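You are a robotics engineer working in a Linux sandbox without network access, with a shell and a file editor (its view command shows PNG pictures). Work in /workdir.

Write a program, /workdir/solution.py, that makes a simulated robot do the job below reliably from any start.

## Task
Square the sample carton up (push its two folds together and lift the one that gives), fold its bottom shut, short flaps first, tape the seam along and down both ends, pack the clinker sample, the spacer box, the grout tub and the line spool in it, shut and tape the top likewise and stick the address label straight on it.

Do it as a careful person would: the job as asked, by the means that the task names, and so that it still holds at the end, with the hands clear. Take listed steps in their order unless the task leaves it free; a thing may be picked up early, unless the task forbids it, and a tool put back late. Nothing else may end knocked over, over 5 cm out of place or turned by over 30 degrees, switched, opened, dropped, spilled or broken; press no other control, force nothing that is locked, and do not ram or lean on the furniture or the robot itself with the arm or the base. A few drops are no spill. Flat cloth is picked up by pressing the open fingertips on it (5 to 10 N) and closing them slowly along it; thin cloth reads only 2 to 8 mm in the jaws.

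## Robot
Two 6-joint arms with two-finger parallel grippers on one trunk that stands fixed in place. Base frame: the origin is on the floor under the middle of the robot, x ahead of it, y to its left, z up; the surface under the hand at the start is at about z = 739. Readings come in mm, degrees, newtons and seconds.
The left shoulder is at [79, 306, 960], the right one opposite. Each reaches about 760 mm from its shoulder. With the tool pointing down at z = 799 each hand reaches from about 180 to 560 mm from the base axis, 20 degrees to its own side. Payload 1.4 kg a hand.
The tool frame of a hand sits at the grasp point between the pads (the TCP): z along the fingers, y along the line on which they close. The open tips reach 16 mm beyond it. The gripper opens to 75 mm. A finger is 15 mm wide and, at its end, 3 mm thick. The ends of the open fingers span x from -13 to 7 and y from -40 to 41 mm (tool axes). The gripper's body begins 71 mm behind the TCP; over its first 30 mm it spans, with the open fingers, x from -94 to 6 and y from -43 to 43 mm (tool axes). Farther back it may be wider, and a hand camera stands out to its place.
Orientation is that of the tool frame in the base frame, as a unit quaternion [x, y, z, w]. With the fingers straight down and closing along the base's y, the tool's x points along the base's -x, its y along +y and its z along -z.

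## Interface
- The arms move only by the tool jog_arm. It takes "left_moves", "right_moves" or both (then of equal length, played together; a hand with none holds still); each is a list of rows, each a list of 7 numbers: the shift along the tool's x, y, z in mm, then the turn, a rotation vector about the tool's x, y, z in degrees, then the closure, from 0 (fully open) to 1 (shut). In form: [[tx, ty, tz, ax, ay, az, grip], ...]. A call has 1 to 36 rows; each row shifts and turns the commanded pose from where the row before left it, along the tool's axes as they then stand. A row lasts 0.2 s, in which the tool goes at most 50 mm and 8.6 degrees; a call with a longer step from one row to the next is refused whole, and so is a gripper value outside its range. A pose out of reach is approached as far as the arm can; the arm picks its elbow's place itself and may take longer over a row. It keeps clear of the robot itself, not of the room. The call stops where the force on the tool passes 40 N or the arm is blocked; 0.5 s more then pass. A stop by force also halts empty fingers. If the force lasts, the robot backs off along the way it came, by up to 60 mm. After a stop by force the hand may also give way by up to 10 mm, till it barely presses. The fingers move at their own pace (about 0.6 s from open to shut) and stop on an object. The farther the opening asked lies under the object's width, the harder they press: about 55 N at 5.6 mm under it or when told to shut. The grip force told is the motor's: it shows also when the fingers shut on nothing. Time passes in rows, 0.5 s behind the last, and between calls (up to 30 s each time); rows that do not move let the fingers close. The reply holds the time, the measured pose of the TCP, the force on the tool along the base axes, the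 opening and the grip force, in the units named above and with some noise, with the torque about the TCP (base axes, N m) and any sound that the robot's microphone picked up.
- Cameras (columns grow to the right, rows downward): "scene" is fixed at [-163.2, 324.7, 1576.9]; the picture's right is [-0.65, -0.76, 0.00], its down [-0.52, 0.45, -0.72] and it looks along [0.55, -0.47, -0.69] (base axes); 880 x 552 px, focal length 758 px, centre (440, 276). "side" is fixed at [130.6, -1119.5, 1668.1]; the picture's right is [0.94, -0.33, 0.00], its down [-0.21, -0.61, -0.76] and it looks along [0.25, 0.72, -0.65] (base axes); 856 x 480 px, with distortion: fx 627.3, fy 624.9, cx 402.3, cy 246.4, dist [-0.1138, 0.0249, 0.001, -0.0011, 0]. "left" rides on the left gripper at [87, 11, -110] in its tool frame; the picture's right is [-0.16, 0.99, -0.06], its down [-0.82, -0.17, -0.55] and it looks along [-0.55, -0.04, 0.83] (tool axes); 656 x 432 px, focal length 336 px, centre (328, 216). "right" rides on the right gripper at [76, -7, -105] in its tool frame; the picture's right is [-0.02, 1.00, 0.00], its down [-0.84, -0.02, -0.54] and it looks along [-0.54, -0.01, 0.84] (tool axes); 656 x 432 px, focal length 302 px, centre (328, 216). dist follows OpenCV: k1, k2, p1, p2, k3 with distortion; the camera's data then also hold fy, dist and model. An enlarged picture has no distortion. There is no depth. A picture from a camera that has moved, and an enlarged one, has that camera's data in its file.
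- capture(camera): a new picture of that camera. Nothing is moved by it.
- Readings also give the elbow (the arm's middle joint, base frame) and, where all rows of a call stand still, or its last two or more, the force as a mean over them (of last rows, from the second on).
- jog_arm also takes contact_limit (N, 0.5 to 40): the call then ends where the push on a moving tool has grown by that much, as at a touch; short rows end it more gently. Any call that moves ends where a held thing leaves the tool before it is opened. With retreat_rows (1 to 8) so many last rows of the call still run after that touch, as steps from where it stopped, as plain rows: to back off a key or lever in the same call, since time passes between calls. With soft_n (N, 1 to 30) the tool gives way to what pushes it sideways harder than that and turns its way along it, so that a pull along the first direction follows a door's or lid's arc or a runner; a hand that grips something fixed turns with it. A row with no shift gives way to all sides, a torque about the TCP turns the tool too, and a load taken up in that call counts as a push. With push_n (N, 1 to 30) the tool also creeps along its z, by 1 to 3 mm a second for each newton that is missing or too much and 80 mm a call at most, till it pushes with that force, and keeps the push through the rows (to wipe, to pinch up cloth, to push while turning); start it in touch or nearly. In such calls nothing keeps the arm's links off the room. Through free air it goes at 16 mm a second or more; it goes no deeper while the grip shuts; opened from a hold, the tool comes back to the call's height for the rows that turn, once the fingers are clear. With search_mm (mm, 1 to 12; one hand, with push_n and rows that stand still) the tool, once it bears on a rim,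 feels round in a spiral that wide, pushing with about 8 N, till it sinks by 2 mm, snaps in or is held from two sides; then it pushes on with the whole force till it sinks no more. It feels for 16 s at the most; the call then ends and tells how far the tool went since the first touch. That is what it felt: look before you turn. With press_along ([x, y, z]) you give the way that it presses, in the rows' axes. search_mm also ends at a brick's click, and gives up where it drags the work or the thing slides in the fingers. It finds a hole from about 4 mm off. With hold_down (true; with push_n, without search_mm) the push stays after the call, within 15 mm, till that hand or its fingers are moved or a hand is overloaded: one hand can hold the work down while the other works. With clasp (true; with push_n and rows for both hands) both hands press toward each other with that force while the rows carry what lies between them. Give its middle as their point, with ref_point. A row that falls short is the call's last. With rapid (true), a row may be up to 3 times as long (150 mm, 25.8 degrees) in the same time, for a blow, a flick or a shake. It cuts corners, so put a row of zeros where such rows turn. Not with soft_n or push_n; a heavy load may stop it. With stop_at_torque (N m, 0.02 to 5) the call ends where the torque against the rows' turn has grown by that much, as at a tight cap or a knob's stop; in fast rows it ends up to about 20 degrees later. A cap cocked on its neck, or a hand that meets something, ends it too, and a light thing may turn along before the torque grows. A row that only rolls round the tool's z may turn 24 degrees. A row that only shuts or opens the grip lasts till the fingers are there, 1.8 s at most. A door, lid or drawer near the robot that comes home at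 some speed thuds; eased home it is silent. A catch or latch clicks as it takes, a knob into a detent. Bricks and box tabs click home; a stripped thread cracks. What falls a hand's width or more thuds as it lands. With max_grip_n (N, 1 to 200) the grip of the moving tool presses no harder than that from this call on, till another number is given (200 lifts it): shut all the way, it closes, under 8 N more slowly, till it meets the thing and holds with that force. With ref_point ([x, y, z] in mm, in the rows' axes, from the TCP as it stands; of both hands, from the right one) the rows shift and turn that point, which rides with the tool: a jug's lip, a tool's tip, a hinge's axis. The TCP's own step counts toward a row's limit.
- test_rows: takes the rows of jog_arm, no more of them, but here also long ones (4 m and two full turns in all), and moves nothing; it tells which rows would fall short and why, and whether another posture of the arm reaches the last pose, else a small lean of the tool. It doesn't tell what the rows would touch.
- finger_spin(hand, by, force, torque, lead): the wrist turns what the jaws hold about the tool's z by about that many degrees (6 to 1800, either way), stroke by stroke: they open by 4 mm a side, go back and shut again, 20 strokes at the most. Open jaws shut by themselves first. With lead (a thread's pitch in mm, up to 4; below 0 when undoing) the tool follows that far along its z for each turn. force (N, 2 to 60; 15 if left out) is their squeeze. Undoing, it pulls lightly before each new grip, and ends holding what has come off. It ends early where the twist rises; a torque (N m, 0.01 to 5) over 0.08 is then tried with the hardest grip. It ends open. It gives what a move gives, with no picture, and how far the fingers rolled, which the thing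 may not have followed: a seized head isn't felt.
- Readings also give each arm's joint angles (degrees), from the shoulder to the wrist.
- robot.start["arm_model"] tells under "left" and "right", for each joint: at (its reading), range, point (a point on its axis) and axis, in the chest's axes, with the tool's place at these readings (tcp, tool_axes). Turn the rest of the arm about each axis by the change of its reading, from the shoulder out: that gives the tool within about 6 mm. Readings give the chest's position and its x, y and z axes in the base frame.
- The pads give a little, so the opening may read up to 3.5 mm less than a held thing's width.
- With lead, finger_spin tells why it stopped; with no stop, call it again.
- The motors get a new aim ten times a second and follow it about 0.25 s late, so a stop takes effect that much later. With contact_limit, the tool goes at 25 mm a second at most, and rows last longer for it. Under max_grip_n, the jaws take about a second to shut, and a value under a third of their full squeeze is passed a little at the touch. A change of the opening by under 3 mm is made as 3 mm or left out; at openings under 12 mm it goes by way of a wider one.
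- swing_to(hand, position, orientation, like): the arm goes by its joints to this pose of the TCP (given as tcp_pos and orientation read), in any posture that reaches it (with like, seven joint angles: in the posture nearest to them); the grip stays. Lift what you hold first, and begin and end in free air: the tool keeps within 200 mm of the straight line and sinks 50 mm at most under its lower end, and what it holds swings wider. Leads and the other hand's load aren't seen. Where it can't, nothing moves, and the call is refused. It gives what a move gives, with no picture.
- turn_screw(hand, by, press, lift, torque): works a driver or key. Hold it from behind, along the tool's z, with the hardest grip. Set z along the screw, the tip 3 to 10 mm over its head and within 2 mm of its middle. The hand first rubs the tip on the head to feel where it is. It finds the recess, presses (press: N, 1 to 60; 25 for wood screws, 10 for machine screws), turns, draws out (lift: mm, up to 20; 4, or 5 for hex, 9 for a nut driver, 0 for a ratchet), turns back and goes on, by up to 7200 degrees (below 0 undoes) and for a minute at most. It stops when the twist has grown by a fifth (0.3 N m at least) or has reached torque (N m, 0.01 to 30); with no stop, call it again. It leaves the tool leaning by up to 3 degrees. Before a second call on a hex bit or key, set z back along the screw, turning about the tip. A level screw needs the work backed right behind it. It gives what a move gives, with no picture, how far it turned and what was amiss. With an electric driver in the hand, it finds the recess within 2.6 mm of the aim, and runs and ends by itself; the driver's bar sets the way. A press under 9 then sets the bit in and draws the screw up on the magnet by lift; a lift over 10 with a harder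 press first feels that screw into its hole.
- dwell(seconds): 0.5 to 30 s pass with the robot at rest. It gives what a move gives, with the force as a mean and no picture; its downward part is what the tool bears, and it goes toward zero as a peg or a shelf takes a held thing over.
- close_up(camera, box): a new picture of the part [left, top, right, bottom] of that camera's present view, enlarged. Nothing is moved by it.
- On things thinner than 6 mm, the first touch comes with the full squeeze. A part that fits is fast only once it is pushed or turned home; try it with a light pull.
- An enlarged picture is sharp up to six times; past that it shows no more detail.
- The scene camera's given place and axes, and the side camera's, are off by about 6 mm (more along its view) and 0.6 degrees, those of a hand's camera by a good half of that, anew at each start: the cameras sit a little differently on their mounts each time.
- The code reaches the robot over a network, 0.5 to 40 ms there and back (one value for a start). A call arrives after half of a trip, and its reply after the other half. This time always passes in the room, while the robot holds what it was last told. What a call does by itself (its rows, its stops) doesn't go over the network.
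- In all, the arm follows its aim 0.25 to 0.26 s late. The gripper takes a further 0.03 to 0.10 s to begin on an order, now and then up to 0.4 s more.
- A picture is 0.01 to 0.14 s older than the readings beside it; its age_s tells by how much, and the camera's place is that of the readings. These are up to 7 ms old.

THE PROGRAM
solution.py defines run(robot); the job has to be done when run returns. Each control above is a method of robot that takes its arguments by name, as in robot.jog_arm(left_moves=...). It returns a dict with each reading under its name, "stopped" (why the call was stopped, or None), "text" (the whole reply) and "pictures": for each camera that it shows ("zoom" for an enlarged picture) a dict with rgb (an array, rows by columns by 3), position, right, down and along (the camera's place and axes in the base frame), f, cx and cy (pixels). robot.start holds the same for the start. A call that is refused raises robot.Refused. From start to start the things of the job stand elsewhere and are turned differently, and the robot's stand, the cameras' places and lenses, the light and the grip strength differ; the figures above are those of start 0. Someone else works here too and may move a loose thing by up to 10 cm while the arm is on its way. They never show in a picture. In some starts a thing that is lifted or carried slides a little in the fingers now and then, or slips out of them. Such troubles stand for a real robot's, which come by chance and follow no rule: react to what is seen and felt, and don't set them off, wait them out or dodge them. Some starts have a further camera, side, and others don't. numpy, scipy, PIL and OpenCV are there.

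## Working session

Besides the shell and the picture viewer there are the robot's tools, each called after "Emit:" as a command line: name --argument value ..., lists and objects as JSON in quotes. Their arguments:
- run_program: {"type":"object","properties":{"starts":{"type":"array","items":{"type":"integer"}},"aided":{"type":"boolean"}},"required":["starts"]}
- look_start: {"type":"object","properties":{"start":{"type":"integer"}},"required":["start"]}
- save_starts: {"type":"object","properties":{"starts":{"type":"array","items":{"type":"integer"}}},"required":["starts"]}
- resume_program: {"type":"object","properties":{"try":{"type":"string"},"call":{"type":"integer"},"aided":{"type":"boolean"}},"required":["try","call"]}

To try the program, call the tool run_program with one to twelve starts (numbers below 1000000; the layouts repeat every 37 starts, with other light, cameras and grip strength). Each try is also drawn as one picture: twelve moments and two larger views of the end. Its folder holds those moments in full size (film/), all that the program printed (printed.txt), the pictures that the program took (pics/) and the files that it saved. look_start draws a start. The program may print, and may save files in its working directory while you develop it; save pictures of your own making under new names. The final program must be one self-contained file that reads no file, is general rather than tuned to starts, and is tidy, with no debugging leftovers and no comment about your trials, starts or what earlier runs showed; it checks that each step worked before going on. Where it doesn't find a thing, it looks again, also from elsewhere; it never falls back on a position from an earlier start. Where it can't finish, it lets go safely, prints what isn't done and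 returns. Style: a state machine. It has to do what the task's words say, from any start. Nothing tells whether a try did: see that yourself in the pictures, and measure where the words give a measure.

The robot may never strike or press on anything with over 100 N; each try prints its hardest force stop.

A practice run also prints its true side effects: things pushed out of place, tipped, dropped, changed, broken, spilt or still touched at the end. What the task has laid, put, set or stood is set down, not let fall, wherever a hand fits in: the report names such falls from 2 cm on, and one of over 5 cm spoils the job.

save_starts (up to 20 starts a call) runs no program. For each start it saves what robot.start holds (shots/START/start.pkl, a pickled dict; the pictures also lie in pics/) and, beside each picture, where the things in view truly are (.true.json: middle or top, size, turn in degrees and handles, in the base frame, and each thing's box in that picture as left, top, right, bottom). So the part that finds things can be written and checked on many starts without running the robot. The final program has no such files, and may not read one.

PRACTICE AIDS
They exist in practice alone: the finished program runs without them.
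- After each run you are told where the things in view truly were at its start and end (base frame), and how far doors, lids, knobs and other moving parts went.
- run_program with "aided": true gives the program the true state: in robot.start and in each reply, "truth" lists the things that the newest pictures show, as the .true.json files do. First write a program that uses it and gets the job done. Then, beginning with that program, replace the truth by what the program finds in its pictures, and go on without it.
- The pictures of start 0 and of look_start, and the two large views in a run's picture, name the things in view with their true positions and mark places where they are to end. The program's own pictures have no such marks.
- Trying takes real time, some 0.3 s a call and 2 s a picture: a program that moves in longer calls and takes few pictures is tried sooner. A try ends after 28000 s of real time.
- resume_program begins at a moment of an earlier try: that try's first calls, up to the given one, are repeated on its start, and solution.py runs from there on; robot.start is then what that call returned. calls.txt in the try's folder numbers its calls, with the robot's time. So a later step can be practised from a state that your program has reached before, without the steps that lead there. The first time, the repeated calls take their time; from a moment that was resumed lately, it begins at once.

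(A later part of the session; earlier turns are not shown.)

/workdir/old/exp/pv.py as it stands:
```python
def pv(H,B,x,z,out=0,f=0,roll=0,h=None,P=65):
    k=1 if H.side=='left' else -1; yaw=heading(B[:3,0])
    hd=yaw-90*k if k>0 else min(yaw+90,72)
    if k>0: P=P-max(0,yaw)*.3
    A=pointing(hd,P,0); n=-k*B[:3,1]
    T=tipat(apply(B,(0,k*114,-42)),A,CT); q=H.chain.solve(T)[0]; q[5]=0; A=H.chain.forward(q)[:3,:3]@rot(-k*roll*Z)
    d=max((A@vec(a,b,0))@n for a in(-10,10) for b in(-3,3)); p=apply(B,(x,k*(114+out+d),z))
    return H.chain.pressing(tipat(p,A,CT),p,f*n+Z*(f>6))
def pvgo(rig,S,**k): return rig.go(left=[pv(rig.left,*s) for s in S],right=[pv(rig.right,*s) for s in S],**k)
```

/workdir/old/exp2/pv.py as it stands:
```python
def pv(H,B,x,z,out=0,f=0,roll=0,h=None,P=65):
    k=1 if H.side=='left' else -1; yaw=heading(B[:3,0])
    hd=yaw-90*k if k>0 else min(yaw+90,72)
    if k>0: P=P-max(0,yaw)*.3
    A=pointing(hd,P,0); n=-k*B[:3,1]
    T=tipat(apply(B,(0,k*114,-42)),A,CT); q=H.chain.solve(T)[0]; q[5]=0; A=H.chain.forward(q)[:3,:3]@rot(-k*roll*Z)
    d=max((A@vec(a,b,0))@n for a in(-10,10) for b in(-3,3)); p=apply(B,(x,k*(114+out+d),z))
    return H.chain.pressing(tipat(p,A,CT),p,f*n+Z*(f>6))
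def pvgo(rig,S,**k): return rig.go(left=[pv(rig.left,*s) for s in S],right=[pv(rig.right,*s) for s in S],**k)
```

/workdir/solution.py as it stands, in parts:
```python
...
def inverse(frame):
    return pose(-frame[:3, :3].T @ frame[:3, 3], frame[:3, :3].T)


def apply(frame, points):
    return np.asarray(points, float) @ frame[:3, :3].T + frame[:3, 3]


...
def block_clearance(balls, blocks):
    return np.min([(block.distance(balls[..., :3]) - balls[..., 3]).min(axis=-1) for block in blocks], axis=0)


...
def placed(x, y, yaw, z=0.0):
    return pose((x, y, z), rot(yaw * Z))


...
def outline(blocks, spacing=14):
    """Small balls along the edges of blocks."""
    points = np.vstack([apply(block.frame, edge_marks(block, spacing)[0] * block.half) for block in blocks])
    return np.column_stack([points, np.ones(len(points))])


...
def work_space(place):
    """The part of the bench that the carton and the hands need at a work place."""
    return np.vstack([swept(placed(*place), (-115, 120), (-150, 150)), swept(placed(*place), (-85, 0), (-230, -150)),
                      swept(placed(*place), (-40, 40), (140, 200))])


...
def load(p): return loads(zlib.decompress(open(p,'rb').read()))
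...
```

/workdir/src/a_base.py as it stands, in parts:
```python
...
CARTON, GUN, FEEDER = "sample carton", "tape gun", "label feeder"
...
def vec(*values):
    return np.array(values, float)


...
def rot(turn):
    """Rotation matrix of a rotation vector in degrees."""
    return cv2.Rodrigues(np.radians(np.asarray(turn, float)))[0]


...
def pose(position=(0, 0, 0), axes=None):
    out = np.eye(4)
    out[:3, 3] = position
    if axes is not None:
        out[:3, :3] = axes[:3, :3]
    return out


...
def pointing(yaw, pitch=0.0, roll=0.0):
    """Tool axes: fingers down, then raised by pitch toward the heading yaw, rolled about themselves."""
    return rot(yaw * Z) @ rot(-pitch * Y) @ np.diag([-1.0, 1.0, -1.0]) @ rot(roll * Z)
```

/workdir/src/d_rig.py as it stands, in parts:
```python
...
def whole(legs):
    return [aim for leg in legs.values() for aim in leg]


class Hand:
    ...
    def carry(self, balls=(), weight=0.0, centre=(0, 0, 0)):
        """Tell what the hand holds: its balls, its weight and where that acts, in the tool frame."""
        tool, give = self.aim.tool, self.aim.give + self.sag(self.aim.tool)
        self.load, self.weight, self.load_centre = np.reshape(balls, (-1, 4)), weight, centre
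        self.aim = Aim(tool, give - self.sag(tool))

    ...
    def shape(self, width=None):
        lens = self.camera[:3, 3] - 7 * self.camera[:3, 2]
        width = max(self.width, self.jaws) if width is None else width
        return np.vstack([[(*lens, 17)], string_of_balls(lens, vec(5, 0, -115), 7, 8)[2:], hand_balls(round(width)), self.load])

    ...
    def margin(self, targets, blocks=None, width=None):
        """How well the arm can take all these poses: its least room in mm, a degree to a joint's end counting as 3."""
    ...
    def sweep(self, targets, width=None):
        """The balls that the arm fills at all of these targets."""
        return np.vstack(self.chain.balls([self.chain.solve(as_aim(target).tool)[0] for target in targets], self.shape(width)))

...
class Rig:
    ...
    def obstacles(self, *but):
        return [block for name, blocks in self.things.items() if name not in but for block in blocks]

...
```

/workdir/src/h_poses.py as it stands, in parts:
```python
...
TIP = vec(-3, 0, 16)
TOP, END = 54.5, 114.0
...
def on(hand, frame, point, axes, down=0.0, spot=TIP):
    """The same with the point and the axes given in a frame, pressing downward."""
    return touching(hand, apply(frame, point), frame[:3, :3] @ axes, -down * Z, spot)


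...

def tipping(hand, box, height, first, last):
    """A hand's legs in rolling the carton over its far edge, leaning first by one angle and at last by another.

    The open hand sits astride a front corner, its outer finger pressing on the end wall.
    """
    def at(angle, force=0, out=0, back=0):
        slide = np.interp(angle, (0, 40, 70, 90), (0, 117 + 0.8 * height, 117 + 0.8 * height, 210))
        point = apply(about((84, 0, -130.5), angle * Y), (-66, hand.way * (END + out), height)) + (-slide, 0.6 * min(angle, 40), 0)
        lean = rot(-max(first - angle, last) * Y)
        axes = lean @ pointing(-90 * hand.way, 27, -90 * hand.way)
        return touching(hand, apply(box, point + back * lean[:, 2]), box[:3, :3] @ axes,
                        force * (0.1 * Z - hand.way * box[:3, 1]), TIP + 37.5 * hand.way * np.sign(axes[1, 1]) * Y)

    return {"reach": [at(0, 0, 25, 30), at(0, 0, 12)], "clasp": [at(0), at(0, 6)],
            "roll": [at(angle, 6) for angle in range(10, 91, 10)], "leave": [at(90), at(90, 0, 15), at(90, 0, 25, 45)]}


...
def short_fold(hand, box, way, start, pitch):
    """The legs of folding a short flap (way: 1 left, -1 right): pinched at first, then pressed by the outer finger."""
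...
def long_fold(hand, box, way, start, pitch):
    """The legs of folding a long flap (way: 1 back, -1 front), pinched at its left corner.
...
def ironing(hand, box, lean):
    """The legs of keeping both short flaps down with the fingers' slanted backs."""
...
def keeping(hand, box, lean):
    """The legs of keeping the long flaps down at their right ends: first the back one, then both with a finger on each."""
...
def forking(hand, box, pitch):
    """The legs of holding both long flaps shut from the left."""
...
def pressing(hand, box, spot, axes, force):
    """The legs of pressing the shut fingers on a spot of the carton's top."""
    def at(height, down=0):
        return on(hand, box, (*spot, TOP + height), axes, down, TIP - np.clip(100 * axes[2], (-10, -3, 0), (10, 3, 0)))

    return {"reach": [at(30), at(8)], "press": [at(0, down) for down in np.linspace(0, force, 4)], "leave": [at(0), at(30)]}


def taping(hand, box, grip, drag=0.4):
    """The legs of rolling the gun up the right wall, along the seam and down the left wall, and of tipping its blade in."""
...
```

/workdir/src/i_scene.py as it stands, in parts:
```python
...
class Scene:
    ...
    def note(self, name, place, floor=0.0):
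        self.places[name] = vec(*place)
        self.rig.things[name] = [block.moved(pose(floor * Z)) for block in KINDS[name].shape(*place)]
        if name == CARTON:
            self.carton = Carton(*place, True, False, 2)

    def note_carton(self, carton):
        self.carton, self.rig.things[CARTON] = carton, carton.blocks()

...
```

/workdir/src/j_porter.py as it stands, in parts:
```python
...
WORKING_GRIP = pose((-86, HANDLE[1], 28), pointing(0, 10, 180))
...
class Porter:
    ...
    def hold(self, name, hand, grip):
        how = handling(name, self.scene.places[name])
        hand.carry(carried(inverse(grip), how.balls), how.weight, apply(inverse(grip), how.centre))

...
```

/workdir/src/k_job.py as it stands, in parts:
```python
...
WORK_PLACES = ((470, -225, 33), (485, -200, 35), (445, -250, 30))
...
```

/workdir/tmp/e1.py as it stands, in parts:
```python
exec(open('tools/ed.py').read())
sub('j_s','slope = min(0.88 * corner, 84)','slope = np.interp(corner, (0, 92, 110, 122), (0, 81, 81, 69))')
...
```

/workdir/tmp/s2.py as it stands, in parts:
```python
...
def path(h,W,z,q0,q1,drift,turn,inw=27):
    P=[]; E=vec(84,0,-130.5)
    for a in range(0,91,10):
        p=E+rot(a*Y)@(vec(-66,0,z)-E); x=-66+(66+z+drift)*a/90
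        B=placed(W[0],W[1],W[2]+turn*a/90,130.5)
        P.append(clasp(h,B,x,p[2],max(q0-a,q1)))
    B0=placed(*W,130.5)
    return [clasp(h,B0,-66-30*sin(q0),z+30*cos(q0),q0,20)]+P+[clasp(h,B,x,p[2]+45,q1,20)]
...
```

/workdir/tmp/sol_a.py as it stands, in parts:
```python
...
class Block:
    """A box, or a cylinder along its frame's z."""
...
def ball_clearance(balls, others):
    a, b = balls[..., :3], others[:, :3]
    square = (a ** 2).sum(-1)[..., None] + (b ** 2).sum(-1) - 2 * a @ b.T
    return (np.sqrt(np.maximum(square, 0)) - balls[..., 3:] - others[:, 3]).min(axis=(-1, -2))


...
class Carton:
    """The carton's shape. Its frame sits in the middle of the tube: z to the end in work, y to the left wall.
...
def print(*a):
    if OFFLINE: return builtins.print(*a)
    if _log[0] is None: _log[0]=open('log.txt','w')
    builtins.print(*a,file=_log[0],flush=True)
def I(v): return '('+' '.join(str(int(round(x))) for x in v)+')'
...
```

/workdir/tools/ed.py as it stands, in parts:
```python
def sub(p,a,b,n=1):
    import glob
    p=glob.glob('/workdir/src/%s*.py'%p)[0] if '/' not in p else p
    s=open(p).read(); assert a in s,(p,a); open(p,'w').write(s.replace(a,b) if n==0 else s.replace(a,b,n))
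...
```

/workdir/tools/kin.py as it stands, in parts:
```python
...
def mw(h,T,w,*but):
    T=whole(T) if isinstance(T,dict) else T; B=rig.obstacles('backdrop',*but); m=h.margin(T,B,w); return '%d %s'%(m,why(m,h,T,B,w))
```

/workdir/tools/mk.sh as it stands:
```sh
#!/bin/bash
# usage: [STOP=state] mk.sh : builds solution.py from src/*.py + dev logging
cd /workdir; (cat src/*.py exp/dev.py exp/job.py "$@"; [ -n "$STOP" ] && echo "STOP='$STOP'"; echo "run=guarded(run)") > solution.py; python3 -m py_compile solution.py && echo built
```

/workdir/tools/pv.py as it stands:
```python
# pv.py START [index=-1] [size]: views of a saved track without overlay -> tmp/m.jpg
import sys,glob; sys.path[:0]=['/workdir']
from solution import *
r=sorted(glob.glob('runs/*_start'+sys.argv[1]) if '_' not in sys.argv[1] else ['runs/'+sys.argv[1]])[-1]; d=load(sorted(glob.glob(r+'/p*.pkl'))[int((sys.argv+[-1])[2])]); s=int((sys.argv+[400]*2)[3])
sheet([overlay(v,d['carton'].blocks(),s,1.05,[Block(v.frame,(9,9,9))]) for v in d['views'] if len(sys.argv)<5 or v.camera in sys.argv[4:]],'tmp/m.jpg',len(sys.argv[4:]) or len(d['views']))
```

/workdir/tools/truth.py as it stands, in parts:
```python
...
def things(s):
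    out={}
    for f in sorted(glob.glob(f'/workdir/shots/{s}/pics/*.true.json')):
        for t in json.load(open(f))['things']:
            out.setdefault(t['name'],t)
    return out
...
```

```bash
cd /workdir && for s in 26 27 28 33; do n=$(grep -m1 ' stick ' runs/092_start$s/log.txt | awk '{print $1}'); grep -m1 'slip tape' runs/092_start$s/log.txt; awk -v n=$n '$1>=n-3 && $1<=n+4' runs/092_start$s/trace.txt | cut -c1-220; done;  awk '$1>=586 && $1<=595' runs/092_start25/trace.txt | cut -c1-220; grep -n -A22 '^ROLLER\|^HANDLE' src/g_things.py | head -50
```

```text
  slip tape gun (-2 0 3 0 0 0) q0.56 true centre (-36 -10 31)(-128 -28 31)
759 <genexpr><tape R(21 -245 154)e(1 4 2)f(0 -5 -4)w21.8 d(1 1 1)(0 0 0) W91 F 90 90 90 90 r | (-26 40 76 -6 26 12)(-25 38 76 -2 20 19)
762 <genexpr><tape R(19 -118 261)e(-2 2 -1)f(1 -3 -1)w21.8 d(1 1 1)(0 0 0) W91 F 90 90 90 90 r | (-13 5 99 0 46 -17)(-12 4 98 -2 46 -17)
764 <genexpr><tape R(19 -52 257)e(-1 -1 -3)f(1 -2 0)w21.8 d(1 1 1)(0 0 0) W91 F 90 90 90 90 rr | (-5 -4 109 -2 53 -9)(-5 -4 109 -2 53 -9)
  slip tape gun (-2 1 5 0 0 0) q0.47 true centre (-34 -9 33)(-128 -27 32)
689 <genexpr><tape R(24 -247 152)e(1 2 -1)f(1 -7 -4)w21.9 d(-1 0 1)(0 0 0) W92 F 90 90 90 90 r | (-27 41 72 -4 24 16)(-25 39 72 1 17 23)
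692 <genexpr><tape R(23 -117 260)e(0 2 -2)f(1 -2 0)w21.9 d(-1 0 1)(0 0 0) W92 F 90 90 90 90 rr | (-13 6 94 2 44 -12)(-13 5 94 -1 44 -12)
694 <genexpr><tape R(23 -51 258)e(0 -1 -2)f(0 -1 2)w21.9 d(-1 0 1)(0 0 0) W92 F 90 90 90 90 rr | (-6 -3 105 -1 51 -4)(-5 -3 106 0 50 -4)
  slip tape gun (-3 0 2 0 -1 0) q0.52 true centre (-34 -11 29)(-128 -28 29)
563 <genexpr><tape R(20 -248 153)e(0 3 0)f(0 -5 -4)w21.8 d(-2 -2 1)(0 0 0) W92 F 90 90 90 90 r | (-29 38 80 -7 23 13)(-28 36 80 -3 17 20)
566 <genexpr><tape R(19 -119 260)e(-1 1 -4)f(1 -2 -1)w21.8 d(-2 -2 1)(0 0 0) W92 F 90 90 90 90 r | (-16 2 102 0 43 -15)(-16 2 102 -2 43 -16)
568 <genexpr><tape R(18 -52 257)e(-2 -1 -4)f(0 -1 2)w21.8 d(-2 -2 1)(0 0 0) W92 F 90 90 90 90 rrr | (-8 -7 112 -1 50 -8)(-8 -7 112 -1 50 -8)
  slip tape gun (-1 0 2 0 -1 0) q0.65 true centre (-34 -10 32)(-128 -28 33)
828 <genexpr><tape R(20 -248 156)e(1 1 4)f(0 -6 -4)w21.9 d(-2 -2 1)(0 0 1) W92 F 90 90 90 90 r | (-35 31 90 -8 25 11)(-33 30 91 -4 18 19)
831 <genexpr><tape R(19 -120 259)e(0 0 -3)f(0 -1 0)w21.9 d(-2 -2 1)(0 0 1) W92 F 90 90 90 90 r | (-21 -3 108 3 44 -16)(-20 -4 108 1 45 -17)
833 <genexpr><tape R(19 -54 257)e(-1 -3 -3)f(1 -1 1)w21.9 d(-2 -2 1)(0 0 1) W92 F 90 90 90 90 rrr | (-12 -13 117 2 52 -9)(-12 -13 118 3 52 -9)
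587 <genexpr><tape R(20 -262 153)e(0 0 1)f(3 -4 -4)w21.7 d(0 0 2)(0 0 0) W92 F 90 90 90 90  | (-26 42 73 -9 28 13)(-26 40 72 -11 27 14)
589 <genexpr><tape R(22 -246 152)e(1 3 0)f(1 -6 -4)w21.7 d(0 0 2)(0 0 0) W92 F 90 90 90 90 r | (-25 39 78 -11 29 14)(-23 37 78 -7 22 20)
592 <genexpr><tape R(19 -126 254)e(-1 -6 -8)f(0 -1 -4)w21.7 d(0 0 2)(0 0 0) W92 F 90 90 90 90 rrrsnap | (-11 5 100 -4 50 -17)(-11 4 100 -6 48 -16)
594 <genexpr><tape R(15 -98 244)e(-5 -46 -15)f(0 -5 -4)w22.0 d(0 0 2)(0 0 0) W92 F 90 90 90 90  | (-5 -2 110 -8 62 -18)(-3 -4 110 -5 55 -8)
19:HANDLE, ROLLER = vec(-128, -28, 0), vec(106, -59, 0)
20-
21-
22-def tape_gun(x, y, yaw):
23-    """The gun on its side, by the middle of its roll; x points from the handle toward the head."""
24-    frame = placed(x, y, yaw, 29)
25-    return [Block(frame, (108, 48), "orange"), Block(frame, (75, 50), "red"),
26-            Block(frame @ pose(HANDLE), (120, 19, 30), "red"), Block(frame @ pose(ROLLER), (24, 52), "dark")]
27-
28-
29-def gun_balls():
30-    """The gun as balls in its own frame."""
31-    return np.vstack([[(27 * cos(a), 27 * sin(a), 0, 29) for a in range(0, 360, 45)],
32-                      string_of_balls(HANDLE - 48 * X, HANDLE + 48 * X, 14, 5),
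33-                      string_of_balls(ROLLER - 16 * Z, ROLLER + 16 * Z, 12, 3), [(72, -36, 0, 22)]])
34-
35-
36-def feeder(x, y, yaw):
37-    """The label feeder, by the middle of its label; x points from the label's free end into the feeder."""
38-    return [Block(placed(x, y, yaw, 75), (115, 77, 1), "white"),
39-            Block(placed(x, y, yaw, 37) @ pose(30 * X), (109, 118, 74), "dark")]
40-
41-
```

```bash
cd /workdir && ls runs/092_start33/film runs/092_start32/film | tr '\n' ' '; python3 - <<'E'
import cv2,glob,numpy as np
a=cv2.imread(sorted(glob.glob('runs/092_start33/film/*.png'))[-1]); b=cv2.imread(sorted(glob.glob('runs/092_start32/film/*.png'))[-1])
print(a.shape); cv2.imwrite('tmp/m.jpg',np.hstack([cv2.resize(x,(640,int(640*x.shape[0]/x.shape[1]))) for x in (a,b)]))
E
python3 tools/pv.py 33 -1 330 >/dev/null; cp tmp/m.jpg tmp/m2.jpg; python3 - <<'E'
import cv2,glob,numpy as np
a=cv2.imread(sorted(glob.glob('/workdir/runs/092_start33/film/*.png'))[-1]); b=cv2.imread(sorted(glob.glob('/workdir/runs/092_start32/film/*.png'))[-1])
t=np.hstack([cv2.resize(x,(640,int(640*x.shape[0]/x.shape[1]))) for x in (a,b)]); m=cv2.imread('/workdir/tmp/m2.jpg'); m=cv2.resize(m,(1280,int(1280*m.shape[0]/m.shape[1])))
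cv2.imwrite('/workdir/tmp/m.jpg',np.vstack([t,m]))
E
```

```text
runs/092_start32/film: 00_0s.png 01_108s.png 02_239s.png 03_506s.png 04_668s.png 05_755s.png 06_995s.png 07_1211s.png 08_1282s.png 09_1358s.png 10_1405s.png 11_1446s.png  runs/092_start33/film: 00_0s.png 01_47s.png 02_112s.png 03_234s.png 04_374s.png 05_555s.png 06_744s.png 07_814s.png 08_880s.png 09_981s.png 10_1078s.png 11_1302s.png (400, 640, 3)
```

View /workdir/tmp/m.jpg

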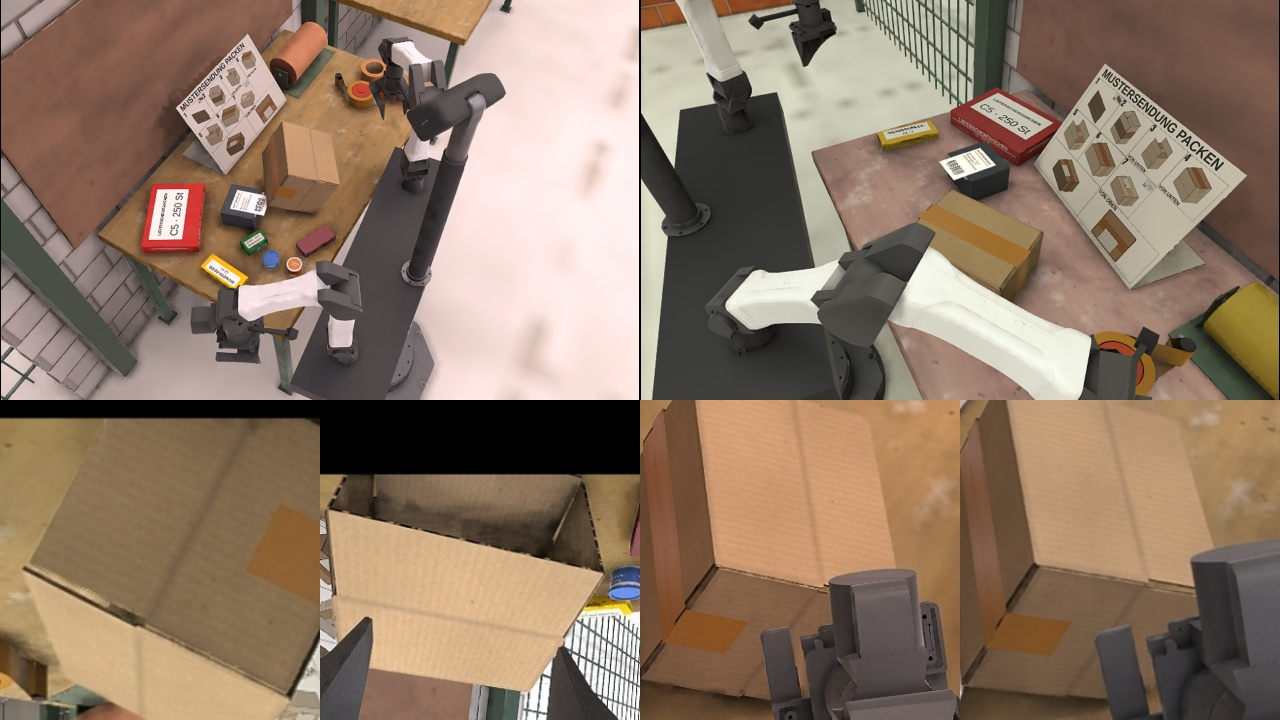

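```bash
cd /workdir && awk '$1>=918 && $1<=928' runs/092_start33/trace.txt | cut -c1-250; grep -h ' roll d' runs/09[12]*/log.txt | cut -c1-130; cat tools/kin.py | head -30; python3 - <<'E'
import sys,glob; sys.path[:0]=['/workdir']
from solution import *
for r in sorted(glob.glob('runs/09[12]_*')):
    ps=sorted(glob.glob(r+'/p*.pkl'))
    if len(ps)<8: continue
    d=load(ps[7]); c=d['carton']; F=d['things']['label feeder']
    W=[l for l in open(r+'/log.txt') if 'gauge' in l][0].split('W')[1].split(')')[0]+')'; W=eval(W)
    pts=apply(inverse(placed(*W)),outline(F,5)[:,:3]); m=pts[:,1]<150
    print(r[5:],W,'clear %.0f'%block_clearance(work_space(W),F),'minx(y<150) %.0f'%(pts[m,0].min() if m.any() else 999),'minx(y<136) %.0f'%(pts[pts[:,1]<136,0].min() if (pts[:,1]<136).any() else 999), 'miny(x<140) %.0f'%(pts[pts[:,0]<140,1].min() if (pts[:,0]<140).any() else 999))
E
```

```text
918 <genexpr><settle L(-76 92 46)e(0 -1 -2)f(0 0 0)w74.7 d(0 -2 1)(0 0 0) W92 F 90 90 90 90  | (69 43 63 46 124 80)(69 43 63 46 125 80)
920 <genexpr><tip_over R(-80 -79 44)e(2 2 3)f(0 -8 0)w75.0 L(-76 78 51)e(0 -3 3)f(0 6 0)w75.0 d(1 1 1)(0 0 0) W92 F 90 90 90 90  | (-34 21 110 56 22 -81)(-33 21 112 61 21 -80) (69 46 57 48 124 80)(69 46 55 40 124 81)
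923 <genexpr><tip_over R(45 -60 74)e(17 -4 40)f(-1 -9 11)w75.0 L(33 96 81)e(-5 -8 43)f(0 7 6)w75.0 d(47 20 0)(-1 63 7) W92 F 90 90 90 90  | (-13 29 85 50 38 -45)(-11 32 89 56 38 -44) (44 44 54 51 80 74)(45 47 55 42 81 75)
926 <genexpr><tip_over R(-1 -79 67)e(2 2 1)f(0 0 -1)w74.7 L(34 129 78)e(-4 0 -3)f(0 0 -1)w74.7 d(41 27 2)(-2 62 3) W92 F 90 90 90 90  | (-18 31 80 65 42 -53)(-18 30 81 65 42 -53) (43 41 58 56 81 73)(43 41 57 57 81 73)
  835 roll d(9 23 -46)(0 89 0) W90 F 90 90 90 90 L(-87 78 31)f(-1 2 2)w75.0 R(-82 -77 22)f(-1 -6 0)w75.0 
  676 roll d(10 24 -47)(-1 89 1) W92 F 90 90 90 90 L(-88 77 31)f(-1 4 1)w75.0 R(-84 -78 21)f(0 -5 0)w75.0 
  718 roll d(12 27 -45)(0 88 0) W92 F 90 90 90 90 L(-88 75 32)f(0 4 1)w74.9 R(-81 -80 22)f(-1 -6 1)w74.9 
  783 roll d(10 23 -47)(-1 90 1) W92 F 90 90 90 90 L(-93 76 31)f(0 4 1)w74.9 R(-83 -77 22)f(-1 -6 2)w74.9 
  703 roll d(8 26 -46)(0 89 0) W92 F 90 90 90 90 L(-89 75 33)f(-1 5 1)w75.0 R(-79 -80 23)f(0 -6 0)w75.0 
  743 roll d(10 20 -46)(-1 90 2) W88 F 90 90 90 90 L(-85 80 31)f(0 5 1)w75.1 R(-87 -74 18)f(-2 -5 1)w75.1 
  712 roll d(8 25 -46)(0 89 0) W92 F 90 90 90 90 L(-89 75 33)f(0 3 1)w75.0 R(-81 -79 22)f(0 -5 0)w75.0 
  704 roll d(8 24 -45)(0 89 0) W92 F 90 90 90 90 L(-90 76 33)f(-1 4 1)w75.1 R(-79 -79 25)f(1 -7 1)w75.1 
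  784 roll d(7 21 -44)(0 88 -1) W91 F 90 90 90 90 L(-88 78 34)f(-1 4 1)w74.9 R(-78 -77 26)f(0 -6 1)w74.9 
  703 roll d(9 24 -45)(0 88 -1) W92 F 90 90 90 90 L(-88 77 32)f(-1 5 1)w74.9 R(-80 -79 24)f(0 -6 1)w74.9 
  792 roll d(8 22 -46)(-1 90 1) W90 F 90 90 90 90 L(-86 78 35)f(-1 4 1)w74.9 R(-89 -76 20)f(-3 -5 0)w74.9 
  855 roll d(10 24 -46)(-1 89 0) W91 F 90 90 90 90 L(-86 76 32)f(-1 3 1)w74.9 R(-81 -78 21)f(0 -5 0)w74.9 
  781 roll d(9 23 -46)(-1 89 1) W92 F 90 90 90 90 L(-87 76 33)f(0 3 1)w75.0 R(-84 -78 22)f(1 -6 1)w75.0 
  659 roll d(9 24 -46)(0 89 0) W92 F 90 90 90 90 L(-89 76 31)f(-1 4 1)w75.0 R(-80 -78 22)f(0 -6 0)w75.0 
  821 roll d(13 25 -44)(-1 87 1) W92 F 90 90 90 90 L(-86 76 31)f(0 4 1)w75.0 R(-82 -79 20)f(0 -6 1)w75.0 
  686 roll d(11 24 -43)(-1 88 2) W91 F 90 90 90 90 L(-84 77 32)f(0 4 1)w75.1 R(-82 -77 21)f(-1 -5 0)w75.1 
  925 roll d(47 20 0)(-1 63 7) W92 F 90 90 90 90 L(-72 80 31)f(-5 7 3)w75.0 R(-74 -76 25)f(-11 -8 3)w75.0 
  776 roll d(7 22 -47)(-1 90 1) W92 F 90 90 90 90 L(-90 76 34)f(-1 4 1)w75.1 R(-86 -78 24)f(0 -6 1)w75.1 
import sys; sys.path[:0]=['/workdir/tools','/workdir']
from mock import *
from solution import *
OUT=[]; exec(open('/workdir/tools/dry_extra.py').read().split('def choose')[0])
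r=Rb(2); job=Job(r); rig=job.rig; L,R=rig.hands
for h in rig.hands: h.chain.base=about(h.chain.foot-739*Z,-1*Y)@pose(-BENCH_HEIGHT*Z)
job.scene.edge=placed(250,-200,0); job.scene.note_bench()
def mw(h,T,w,*but):
    T=whole(T) if isinstance(T,dict) else T; B=rig.obstacles('backdrop',*but); m=h.margin(T,B,w); return '%d %s'%(m,why(m,h,T,B,w))
091_start11 (445, -250, 30) clear 30 minx(y<150) 138 minx(y<136) 138 miny(x<140) 50
091_start12 (470, -225, 33) clear 37 minx(y<150) 179 minx(y<136) 206 miny(x<140) 173
091_start14 (470, -225, 33) clear 70 minx(y<150) 182 minx(y<136) 189 miny(x<140) 999
091_start15 (470, -225, 33) clear 42 minx(y<150) 162 minx(y<136) 162 miny(x<140) 999
091_start16 (470, -225, 33) clear 58 minx(y<150) 162 minx(y<136) 177 miny(x<140) 999
091_start17 (485, -200, 35) clear 139 minx(y<150) 268 minx(y<136) 282 miny(x<140) 999
091_start18 (470, -225, 33) clear 33 minx(y<150) 174 minx(y<136) 197 miny(x<140) 166
091_start19 (470, -225, 33) clear 105 minx(y<150) 269 minx(y<136) 297 miny(x<140) 999
091_start2 (470, -225, 33) clear 74 minx(y<150) 177 minx(y<136) 177 miny(x<140) 999
091_start20 (485, -200, 35) clear 91 minx(y<150) 202 minx(y<136) 202 miny(x<140) 999
091_start21 (485, -200, 35) clear 145 minx(y<150) 999 minx(y<136) 999 miny(x<140) 999
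091_start7 (445, -250, 30) clear 105 minx(y<150) 224 minx(y<136) 250 miny(x<140) 999
092_start22 (445, -250, 30) clear 35 minx(y<150) 157 minx(y<136) 166 miny(x<140) 172
092_start23 (485, -200, 35) clear 110 minx(y<150) 293 minx(y<136) 999 miny(x<140) 999
092_start24 (485, -200, 35) clear 77 minx(y<150) 183 minx(y<136) 183 miny(x<140) 999
092_start25 (485, -200, 35) clear 144 minx(y<150) 999 minx(y<136) 999 miny(x<140) 999
092_start26 (485, -200, 35) clear 182 minx(y<150) 999 minx(y<136) 999 miny(x<140) 364
092_start27 (485, -200, 35) clear 130 minx(y<150) 999 minx(y<136) 999 miny(x<140) 999
092_start28 (470, -225, 33) clear 92 minx(y<150) 199 minx(y<136) 204 miny(x<140) 999
092_start29 (470, -225, 33) clear 70 minx(y<150) 172 minx(y<136) 172 miny(x<140) 999
092_start31 (485, -200, 35) clear 55 minx(y<150) 157 minx(y<136) 157 miny(x<140) 999
092_start32 (470, -225, 33) clear 31 minx(y<150) 132 minx(y<136) 137 miny(x<140) 135
092_start33 (445, -250, 30) clear 16 minx(y<150) 113 minx(y<136) 113 miny(x<140) 76
092_start34 (445, -250, 30) clear 13 minx(y<150) 123 minx(y<136) 132 miny(x<140) 118
```

```bash
cd /workdir && cat > tmp/e.py <<'E'
exec(open('tools/ed.py').read())
sub('h','''def tipping(hand, box, height, first, last):
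    """A hand's legs in rolling the carton over its far edge, leaning first by one angle and at last by another.
''','''def tipping(hand, box, pull, first, last):
    """A hand's legs in pulling the carton's far edge near and rolling it over that, leaning first by one angle and at last by another.
''')
sub('h','(0, 117 + 0.8 * height, 117 + 0.8 * height, 210)','(0, pull, pull, 210)')
sub('h','(END + out), height))','(END + out), 34))')
E
python3 tmp/e.py; cat tools/ed.py; tools/mk.sh; cat > tmp/k.py <<'E'
exec(open('/workdir/tools/kin.py').read())
for W in WORK_PLACES:
  for d in ((0,0,0),(6,0,2),(8,4,3.5),(-6,-4,-3.5),(0,0,-5)):
    p=vec(*W)+d; c=Carton(*p,False,False,90); job.scene.note_carton(c)
    k=max(((R.margin(whole(keeping(R,c.frame,l)),rig.obstacles('backdrop',CARTON),45),l) for l in (0,4,8,12,16,24)))
    leans=list(itertools.product((35, 50, 65, 80), (0, 10, 20, 30, 42)))
    T=[[max(h.margin(whole(tipping(h,c.frame,pull,*l)),rig.obstacles('backdrop',CARTON),75) for l in leans) for pull in (144,160,175)] for h in (L,R)]
    print(p,'keep',k[1],mw(R,keeping(R,c.frame,k[1]),45,CARTON),'tip',I(T[0]),I(T[1]))
E
python3 tmp/k.py
```

```text
def sub(p,a,b,n=1):
    import glob
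    p=glob.glob('/workdir/src/%s*.py'%p)[0] if '/' not in p else p
    s=open(p).read(); assert a in s,(p,a); open(p,'w').write(s.replace(a,b) if n==0 else s.replace(a,b,n))
def between(p,a,b,new):
    import glob
    p=glob.glob('/workdir/src/%s*.py'%p)[0] if '/' not in p else p
    s=open(p).read(); i=s.index(a); j=s.index(b,i+1) if b else len(s); open(p,'w').write(s[:i]+new+s[j:])
built
[ 470. -225.   33.] keep 24 45 r#1/10:j3 tip (47 47 47) (39 35 30)
[ 476. -225.   35.] keep 24 32 r#1/10:j3 tip (47 47 44) (29 25 21)
[ 478.  -221.    36.5] keep 24 25 r#1/10:j3 tip (47 45 42) (23 20 16)
[ 464.  -229.    29.5] keep 24 59 r#1/10:j3 tip (51 51 51) (53 48 43)
[ 470. -225.   28.] keep 24 62 r#1/10:j3 tip (64 64 64) (62 58 52)
[ 485. -200.   35.] keep 24 32 r#1/10:j3 tip (68 68 68) (43 40 36)
[ 491. -200.   37.] keep 24 4 r#1/10:far tip (67 67 67) (32 29 25)
[ 493.  -196.    38.5] keep 24 -113 r#1/10:far tip (68 68 65) (26 23 20)
[ 479.  -204.    31.5] keep 24 51 r#1/10:j3 tip (72 72 72) (59 55 50)
[ 485. -200.   30.] keep 24 53 r#1/10:j3 tip (84 84 84) (68 64 60)
[ 445. -250.   30.] keep 24 60 r#7/10:j3 tip (22 22 22) (37 32 26)
[ 451. -250.   32.] keep 24 51 r#1/10:j3 tip (20 20 20) (28 24 18)
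[ 453.  -246.    33.5] keep 24 47 r#1/10:j3 tip (20 20 20) (23 20 14)
[ 439.  -254.    26.5] keep 24 70 r#7/10:j3 tip (27 27 27) (48 43 36)
[ 445. -250.   25.] keep 24 73 r#7/10:j3 tip (40 40 40) (58 52 46)
```

```bash
cd /workdir && sed -n 720,745p runs/092_start29/calls.txt | awk '{printf "%s:%s ",$1,$4}'; echo; grep -A14 '^def choose\|^def best_of' src/a_base.py; cat > tmp/k.py <<'E'
exec(open('/workdir/tools/kin.py').read())
for W in WORK_PLACES:
  for d in ((0,0,0),(0,5,-4),(0,8,-7)):
    p=vec(*W)+d; c=Carton(*p,False,False,90,(90,)*4); job.scene.note_carton(c); box=c.frame
    job.scene.note(GUN,(500,-580,30)); del rig.things[GUN]; job.porter.hold(GUN,R,WORKING_GRIP); R.jaws=R.width=21
    legs=taping(R,box,WORKING_GRIP); S=R.sweep([a for l in list(legs)[3:] for a in legs[l]]); B=rig.obstacles('backdrop',CARTON); res=[]
    for o in itertools.product(((64, 88), (70, 98),(70,70),(70,40)), (60,68, 75,82), (-122, -129,-136,-143), (-90,-70, -50,-20)):
        w=pressing(L,box,o[0],pointing(o[2],o[1],o[3]),16); m=L.margin(whole(w),B,0)
        if m>-3: res.append((min(m,ball_clearance(L.sweep(w['press'][-1:],0),S)-12),m,o))
    res.sort(key=lambda r:-r[0]); old=[r for r in res if r[2][0][1]>80 and r[2][1] in(68,75) and r[2][2]>-130 and r[2][3] in(-70,-50)]
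    print(p,'tape',mw(R,legs,21,CARTON),'old',[(int(a),int(m),o) for a,m,o in old[:1]],'new',[(int(a),int(m),o) for a,m,o in res[:3]])
E
python3 tmp/k.py
```

```text
720:close_up 721:close_up 722:capture 723:capture 724:close_up 725:close_up 726:test_rows 727:test_rows 728:test_rows 729:test_rows 730:test_rows 731:test_rows 732:test_rows 733:close_up 734:close_up 735:test_rows 736:jog_arm 737:test_rows 738:jog_arm 739:test_rows 740:jog_arm 
def best_of(options, score, enough):
    """The first option that scores well enough, else the best one, with its score."""
    best, top = None, -math.inf
    for option in options:
        value = score(option)
        if value > top:
            best, top = option, value
        if value >= enough:
            break
    return best, top


def choose(options, score, purpose, enough=15.0, least=-3.0):
    best, top = best_of(options, score, enough)
    if top < least:
        raise Trouble(f"there is no room to {purpose}")
    return best


# ---------------------------------------------------------------- geometry

def vec(*values):
    return np.array(values, float)


def norm(v):
    return float(np.linalg.norm(v))Traceback (most recent call last):
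  File "/workdir/tmp/k.py", line 11, in <module>
    print(p,'tape',mw(R,legs,21,CARTON),'old',[(int(a),int(m),o) for a,m,o in old[:1]],'new',[(int(a),int(m),o) for a,m,o in res[:3]])
                   ~~^^^^^^^^^^^^^^^^^^
  File "<string>", line 9, in mw
  File "<string>", line 8, in why
AttributeError: 'numpy.ndarray' object has no attribute 'as_aim'
```

```bash
cd /workdir && cat > tmp/k.py <<'E'
exec(open('/workdir/tools/kin.py').read())
for W in WORK_PLACES:
  for d in ((0,0,0),(0,5,-3),(0,5,-5),(0,8,-7)):
    p=vec(*W)+d; c=Carton(*p,False,False,90,(90,)*4); job.scene.note_carton(c); box=c.frame
    job.scene.note(GUN,(500,-580,30)); del rig.things[GUN]; job.porter.hold(GUN,R,WORKING_GRIP); R.jaws=R.width=21
    legs=taping(R,box,WORKING_GRIP); A=[a for l in list(legs)[3:] for a in legs[l]]; SW=R.sweep(A); B=rig.obstacles('backdrop',CARTON); res=[]; t=mw(R,legs,21,CARTON)
    R.carry(); S0=[R.sweep([a]) for a in A]
    for o in itertools.product(((64, 88), (70, 98),(70,70),(70,40)), (60,68, 75,82), (-115,-122, -129,-136,-143), (-90,-70, -50,-20)):
        w=pressing(L,box,o[0],pointing(o[2],o[1],o[3]),16); m=L.margin(whole(w),B,0)
        if m>-3:
            LS=L.sweep(w['press'][-1:],0); cl=[ball_clearance(LS,s) for s in S0]
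            res.append((int(min(m,ball_clearance(LS,SW)-12)),int(m),int(min(cl)),int(np.argmin(cl)),o))
    res.sort(key=lambda r:-r[0]); old=[r for r in res if r[4][0][1]>80 and r[4][1] in(68,75) and -120>r[4][2]>-130 and r[4][3] in(-70,-50)]
    print(p,'tape',t,'old',old[:1],len([o for o in old if o[0]>-3]),'new',*res[:2])
E
python3 tmp/k.py
```

```text
[ 470. -225.   33.] tape 63 r#0/27:j4 old [(26, 87, 66, 5, ((70, 98), 75, -122, -70))] 16 new (26, 87, 66, 5, ((70, 98), 75, -122, -70)) (26, 70, 68, 2, ((70, 98), 75, -129, -50))
[ 470. -220.   30.] tape 69 r#0/27:j4 old [(11, 77, 54, 2, ((70, 98), 75, -122, -70))] 14 new (12, 104, 45, 2, ((70, 98), 60, -115, -50)) (11, 85, 40, 2, ((70, 98), 60, -122, -20))
[ 470. -220.   28.] tape 72 r#0/27:j4 old [(1, 71, 44, 2, ((70, 98), 75, -122, -70))] 4 new (3, 91, 37, 2, ((70, 98), 68, -122, -20)) (2, 86, 35, 2, ((70, 98), 60, -115, -50))
[ 470. -217.   26.] tape 76 r#0/27:j4 old [(-9, 67, 30, 2, ((70, 98), 75, -122, -50))] 0 new (-2, 91, 22, 2, ((70, 98), 60, -115, -20)) (-3, 85, 26, 2, ((70, 98), 68, -122, -20))
[ 485. -200.   35.] tape 68 r#0/27:j4 old [(25, 97, 57, 5, ((70, 98), 68, -122, -70))] 16 new (25, 97, 57, 5, ((70, 98), 68, -122, -70)) (25, 87, 62, 2, ((70, 98), 68, -129, -20))
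[ 485. -195.   32.] tape 74 r#0/27:j4 old [(11, 89, 49, 2, ((70, 98), 68, -122, -70))] 14 new (14, 96, 40, 2, ((70, 98), 60, -122, -20)) (13, 114, 44, 2, ((70, 98), 60, -115, -50))
[ 485. -195.   30.] tape 78 r#0/27:j4 old [(1, 86, 36, 2, ((70, 98), 68, -122, -50))] 4 new (5, 97, 34, 2, ((70, 98), 60, -115, -50)) (5, 116, 32, 2, ((70, 98), 60, -115, -20))
[ 485. -192.   28.] tape 82 r#0/27:j4 old [(-9, 70, 24, 2, ((70, 98), 68, -122, -50))] 0 new (0, 101, 23, 2, ((70, 98), 60, -115, -20)) (-1, 84, 26, 2, ((70, 98), 68, -122, -20))
[ 445. -250.   30.] tape 57 r#0/27:j4 old [(25, 100, 57, 5, ((70, 98), 68, -122, -70))] 16 new (25, 100, 57, 5, ((70, 98), 68, -122, -70)) (25, 87, 66, 5, ((70, 98), 75, -122, -70))
[ 445. -245.   27.] tape 63 r#0/27:j4 old [(11, 77, 54, 2, ((70, 98), 75, -122, -70))] 14 new (11, 77, 54, 2, ((70, 98), 75, -122, -70)) (10, 97, 44, 2, ((70, 98), 60, -115, -50))
[ 445. -245.   25.] tape 66 r#0/27:j4 old [(0, 72, 44, 2, ((70, 98), 75, -122, -70))] 4 new (1, 99, 31, 2, ((70, 98), 60, -115, -20)) (1, 105, 39, 2, ((70, 98), 68, -115, -50))
[ 445. -242.   23.] tape 70 r#0/27:j4 old [(-10, 67, 31, 2, ((70, 98), 75, -122, -50))] 0 new (-4, 83, 21, 2, ((70, 98), 60, -115, -20)) (-5, 85, 26, 2, ((70, 98), 68, -122, -20))
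```

```bash
cd /workdir && cat > tmp/k.py <<'E'
exec(open('/workdir/tools/kin.py').read())
def keeping2(hand, box, lean,y,pitch,x):
    def at(x, height, down=0):
        axes = rot(-(lean + 0.3 * max(0, height - 20)) * Y) @ pointing(90, pitch, 180)
        return on(hand, box, (x, y, TOP + height), axes, down, TIP - 10 * X)
    return {"reach": [at(x, 45), at(x, 20 - x / 4), at(x, 20 - x / 4, 5)], "back": [at(x, 0, 12)], "lift": [at(x, 6), at(x, 42)],
            "spread": [at(0, 42)], "both": [at(0, 20), at(0, 18, 6)], "shut": [at(0, 4, 18)]}
W=WORK_PLACES[1]
for d in ((6,0,2),(10,4,3.5),(16,4,4)):
    p=vec(*W)+d; c=Carton(*p,False,False,90,(70,70,-8,-8)); job.scene.note_carton(c); box=c.frame; print(p)
    print(' iron',*[mw(R,ironing(R,box,l),0,CARTON) for l in (26,32,38)],'| back',*[mw(L,long_fold(L,box,1,-8,l),40,CARTON) for l in (72,84,90)],'| short',*[mw(R,short_fold(R,box,-1,0,l),40,CARTON) for l in (30,40)])
    for lean,y,pitch,x in ((24,-76,15,39),(32,-76,15,47),(24,-76,5,39),(24,-76,-5,39),(24,-60,15,39),(24,-60,5,39),(16,-60,0,31)):
        k=keeping2(R,box,lean,y,pitch,x); S=R.sweep(k['back'],0)
        fl=min(block_clearance(S,[Block(box@pose((-80,0,50.5),rot(a*Y))@pose(40*Z),(4,220,80))]) for a in range(0,77,8))
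        lf=long_fold(L,box,-1,-8,72); print('  ',lean,y,pitch,x,mw(R,k,45,CARTON),'flap %.0f'%fl,'L %.0f'%ball_clearance(L.sweep(whole(lf),24),R.sweep(whole(k),45)),'fork %.0f'%ball_clearance(L.sweep(forking(L,box,45)['press'],49),R.sweep(k['shut'],45)))
E
python3 tmp/k.py
```

```text
[ 491. -200.   37.]
 iron 9 r#5/6:j3 33 r#5/6:j3 56 r#5/6:j3 | back 72 l#12/14:j3 45 l#12/14:j3 33 l#13/14:j3 | short 36 r#0/15:j3 89 r#0/15:j3Traceback (most recent call last):
  File "/workdir/tmp/k.py", line 15, in <module>
    lf=long_fold(L,box,-1,-8,72); print('  ',lean,y,pitch,x,mw(R,k,45,CARTON),'flap %.0f'%fl,'L %.0f'%ball_clearance(L.sweep(whole(lf),24),R.sweep(whole(k),45)),'fork %.0f'%ball_clearance(L.sweep(forking(L,box,45)['press'],49),R.sweep(k['shut'],45)))
                                                            ~~^^^^^^^^^^^^^^^
  File "<string>", line 9, in mw
  File "<string>", line 8, in why
AttributeError: 'numpy.ndarray' object has no attribute 'as_aim'
```

```bash
cd /workdir && sed -i 's/; S=R.sweep/; SW=R.sweep/; s/block_clearance(S,/block_clearance(SW,/' tmp/k.py && python3 tmp/k.py
```

```text
[ 491. -200.   37.]
 iron 9 r#5/6:j3 33 r#5/6:j3 56 r#5/6:j3 | back 72 l#12/14:j3 45 l#12/14:j3 33 l#13/14:j3 | short 36 r#0/15:j3 89 r#0/15:j3
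   24 -76 15 39 4 r#1/10:far flap -2 L 84 fork 46
   32 -76 15 47 64 r#1/10:j3 flap -11 L 87 fork 54
   24 -76 5 39 67 r#1/10:j3 flap -2 L 63 fork 20
   24 -76 -5 39 104 r#1/10:j3 flap -2 L 37 fork 0
   24 -60 15 39 31 r#1/10:j3 flap -6 L 75 fork 34
   24 -60 5 39 76 r#1/10:j3 flap -3 L 47 fork 11
   16 -60 0 31 51 r#1/10:j3 flap 7 L 38 fork -9
[ 495.  -196.    38.5]
 iron -100 r#5/6:j3 22 r#5/6:j3 46 r#5/6:j3 | back 73 l#12/14:j3 45 l#12/14:j3 33 l#13/14:j3 | short 28 r#0/15:j3 85 r#0/15:j3
   24 -76 15 39 -115 r#1/10:far flap -2 L 78 fork 46
   32 -76 15 47 53 r#1/10:far flap -11 L 87 fork 54
   24 -76 5 39 60 r#1/10:j3 flap -2 L 63 fork 20
   24 -76 -5 39 100 r#1/10:j3 flap -2 L 37 fork 0
   24 -60 15 39 19 r#1/10:j3 flap -6 L 75 fork 34
   24 -60 5 39 70 r#1/10:j3 flap -3 L 47 fork 11
   16 -60 0 31 45 r#1/10:j3 flap 7 L 38 fork -9
[ 501. -196.   39.]
 iron -104 r#5/6:j3 14 r#5/6:j3 38 r#5/6:j3 | back 74 l#12/14:j3 47 l#12/14:j3 34 l#13/14:j3 | short 19 r#0/15:j3 81 r#0/15:j3
   24 -76 15 39 -113 r#1/10:far flap -7 L 76 fork 46
   32 -76 15 47 33 r#1/10:far flap -11 L 87 fork 54
   24 -76 5 39 53 r#1/10:j3 flap -2 L 63 fork 20
   24 -76 -5 39 95 r#1/10:j3 flap -2 L 37 fork 0
   24 -60 15 39 -107 r#1/10:far flap -6 L 71 fork 34
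   24 -60 5 39 64 r#1/10:j3 flap -3 L 47 fork 11
   16 -60 0 31 38 r#1/10:j3 flap 7 L 38 fork -9
```

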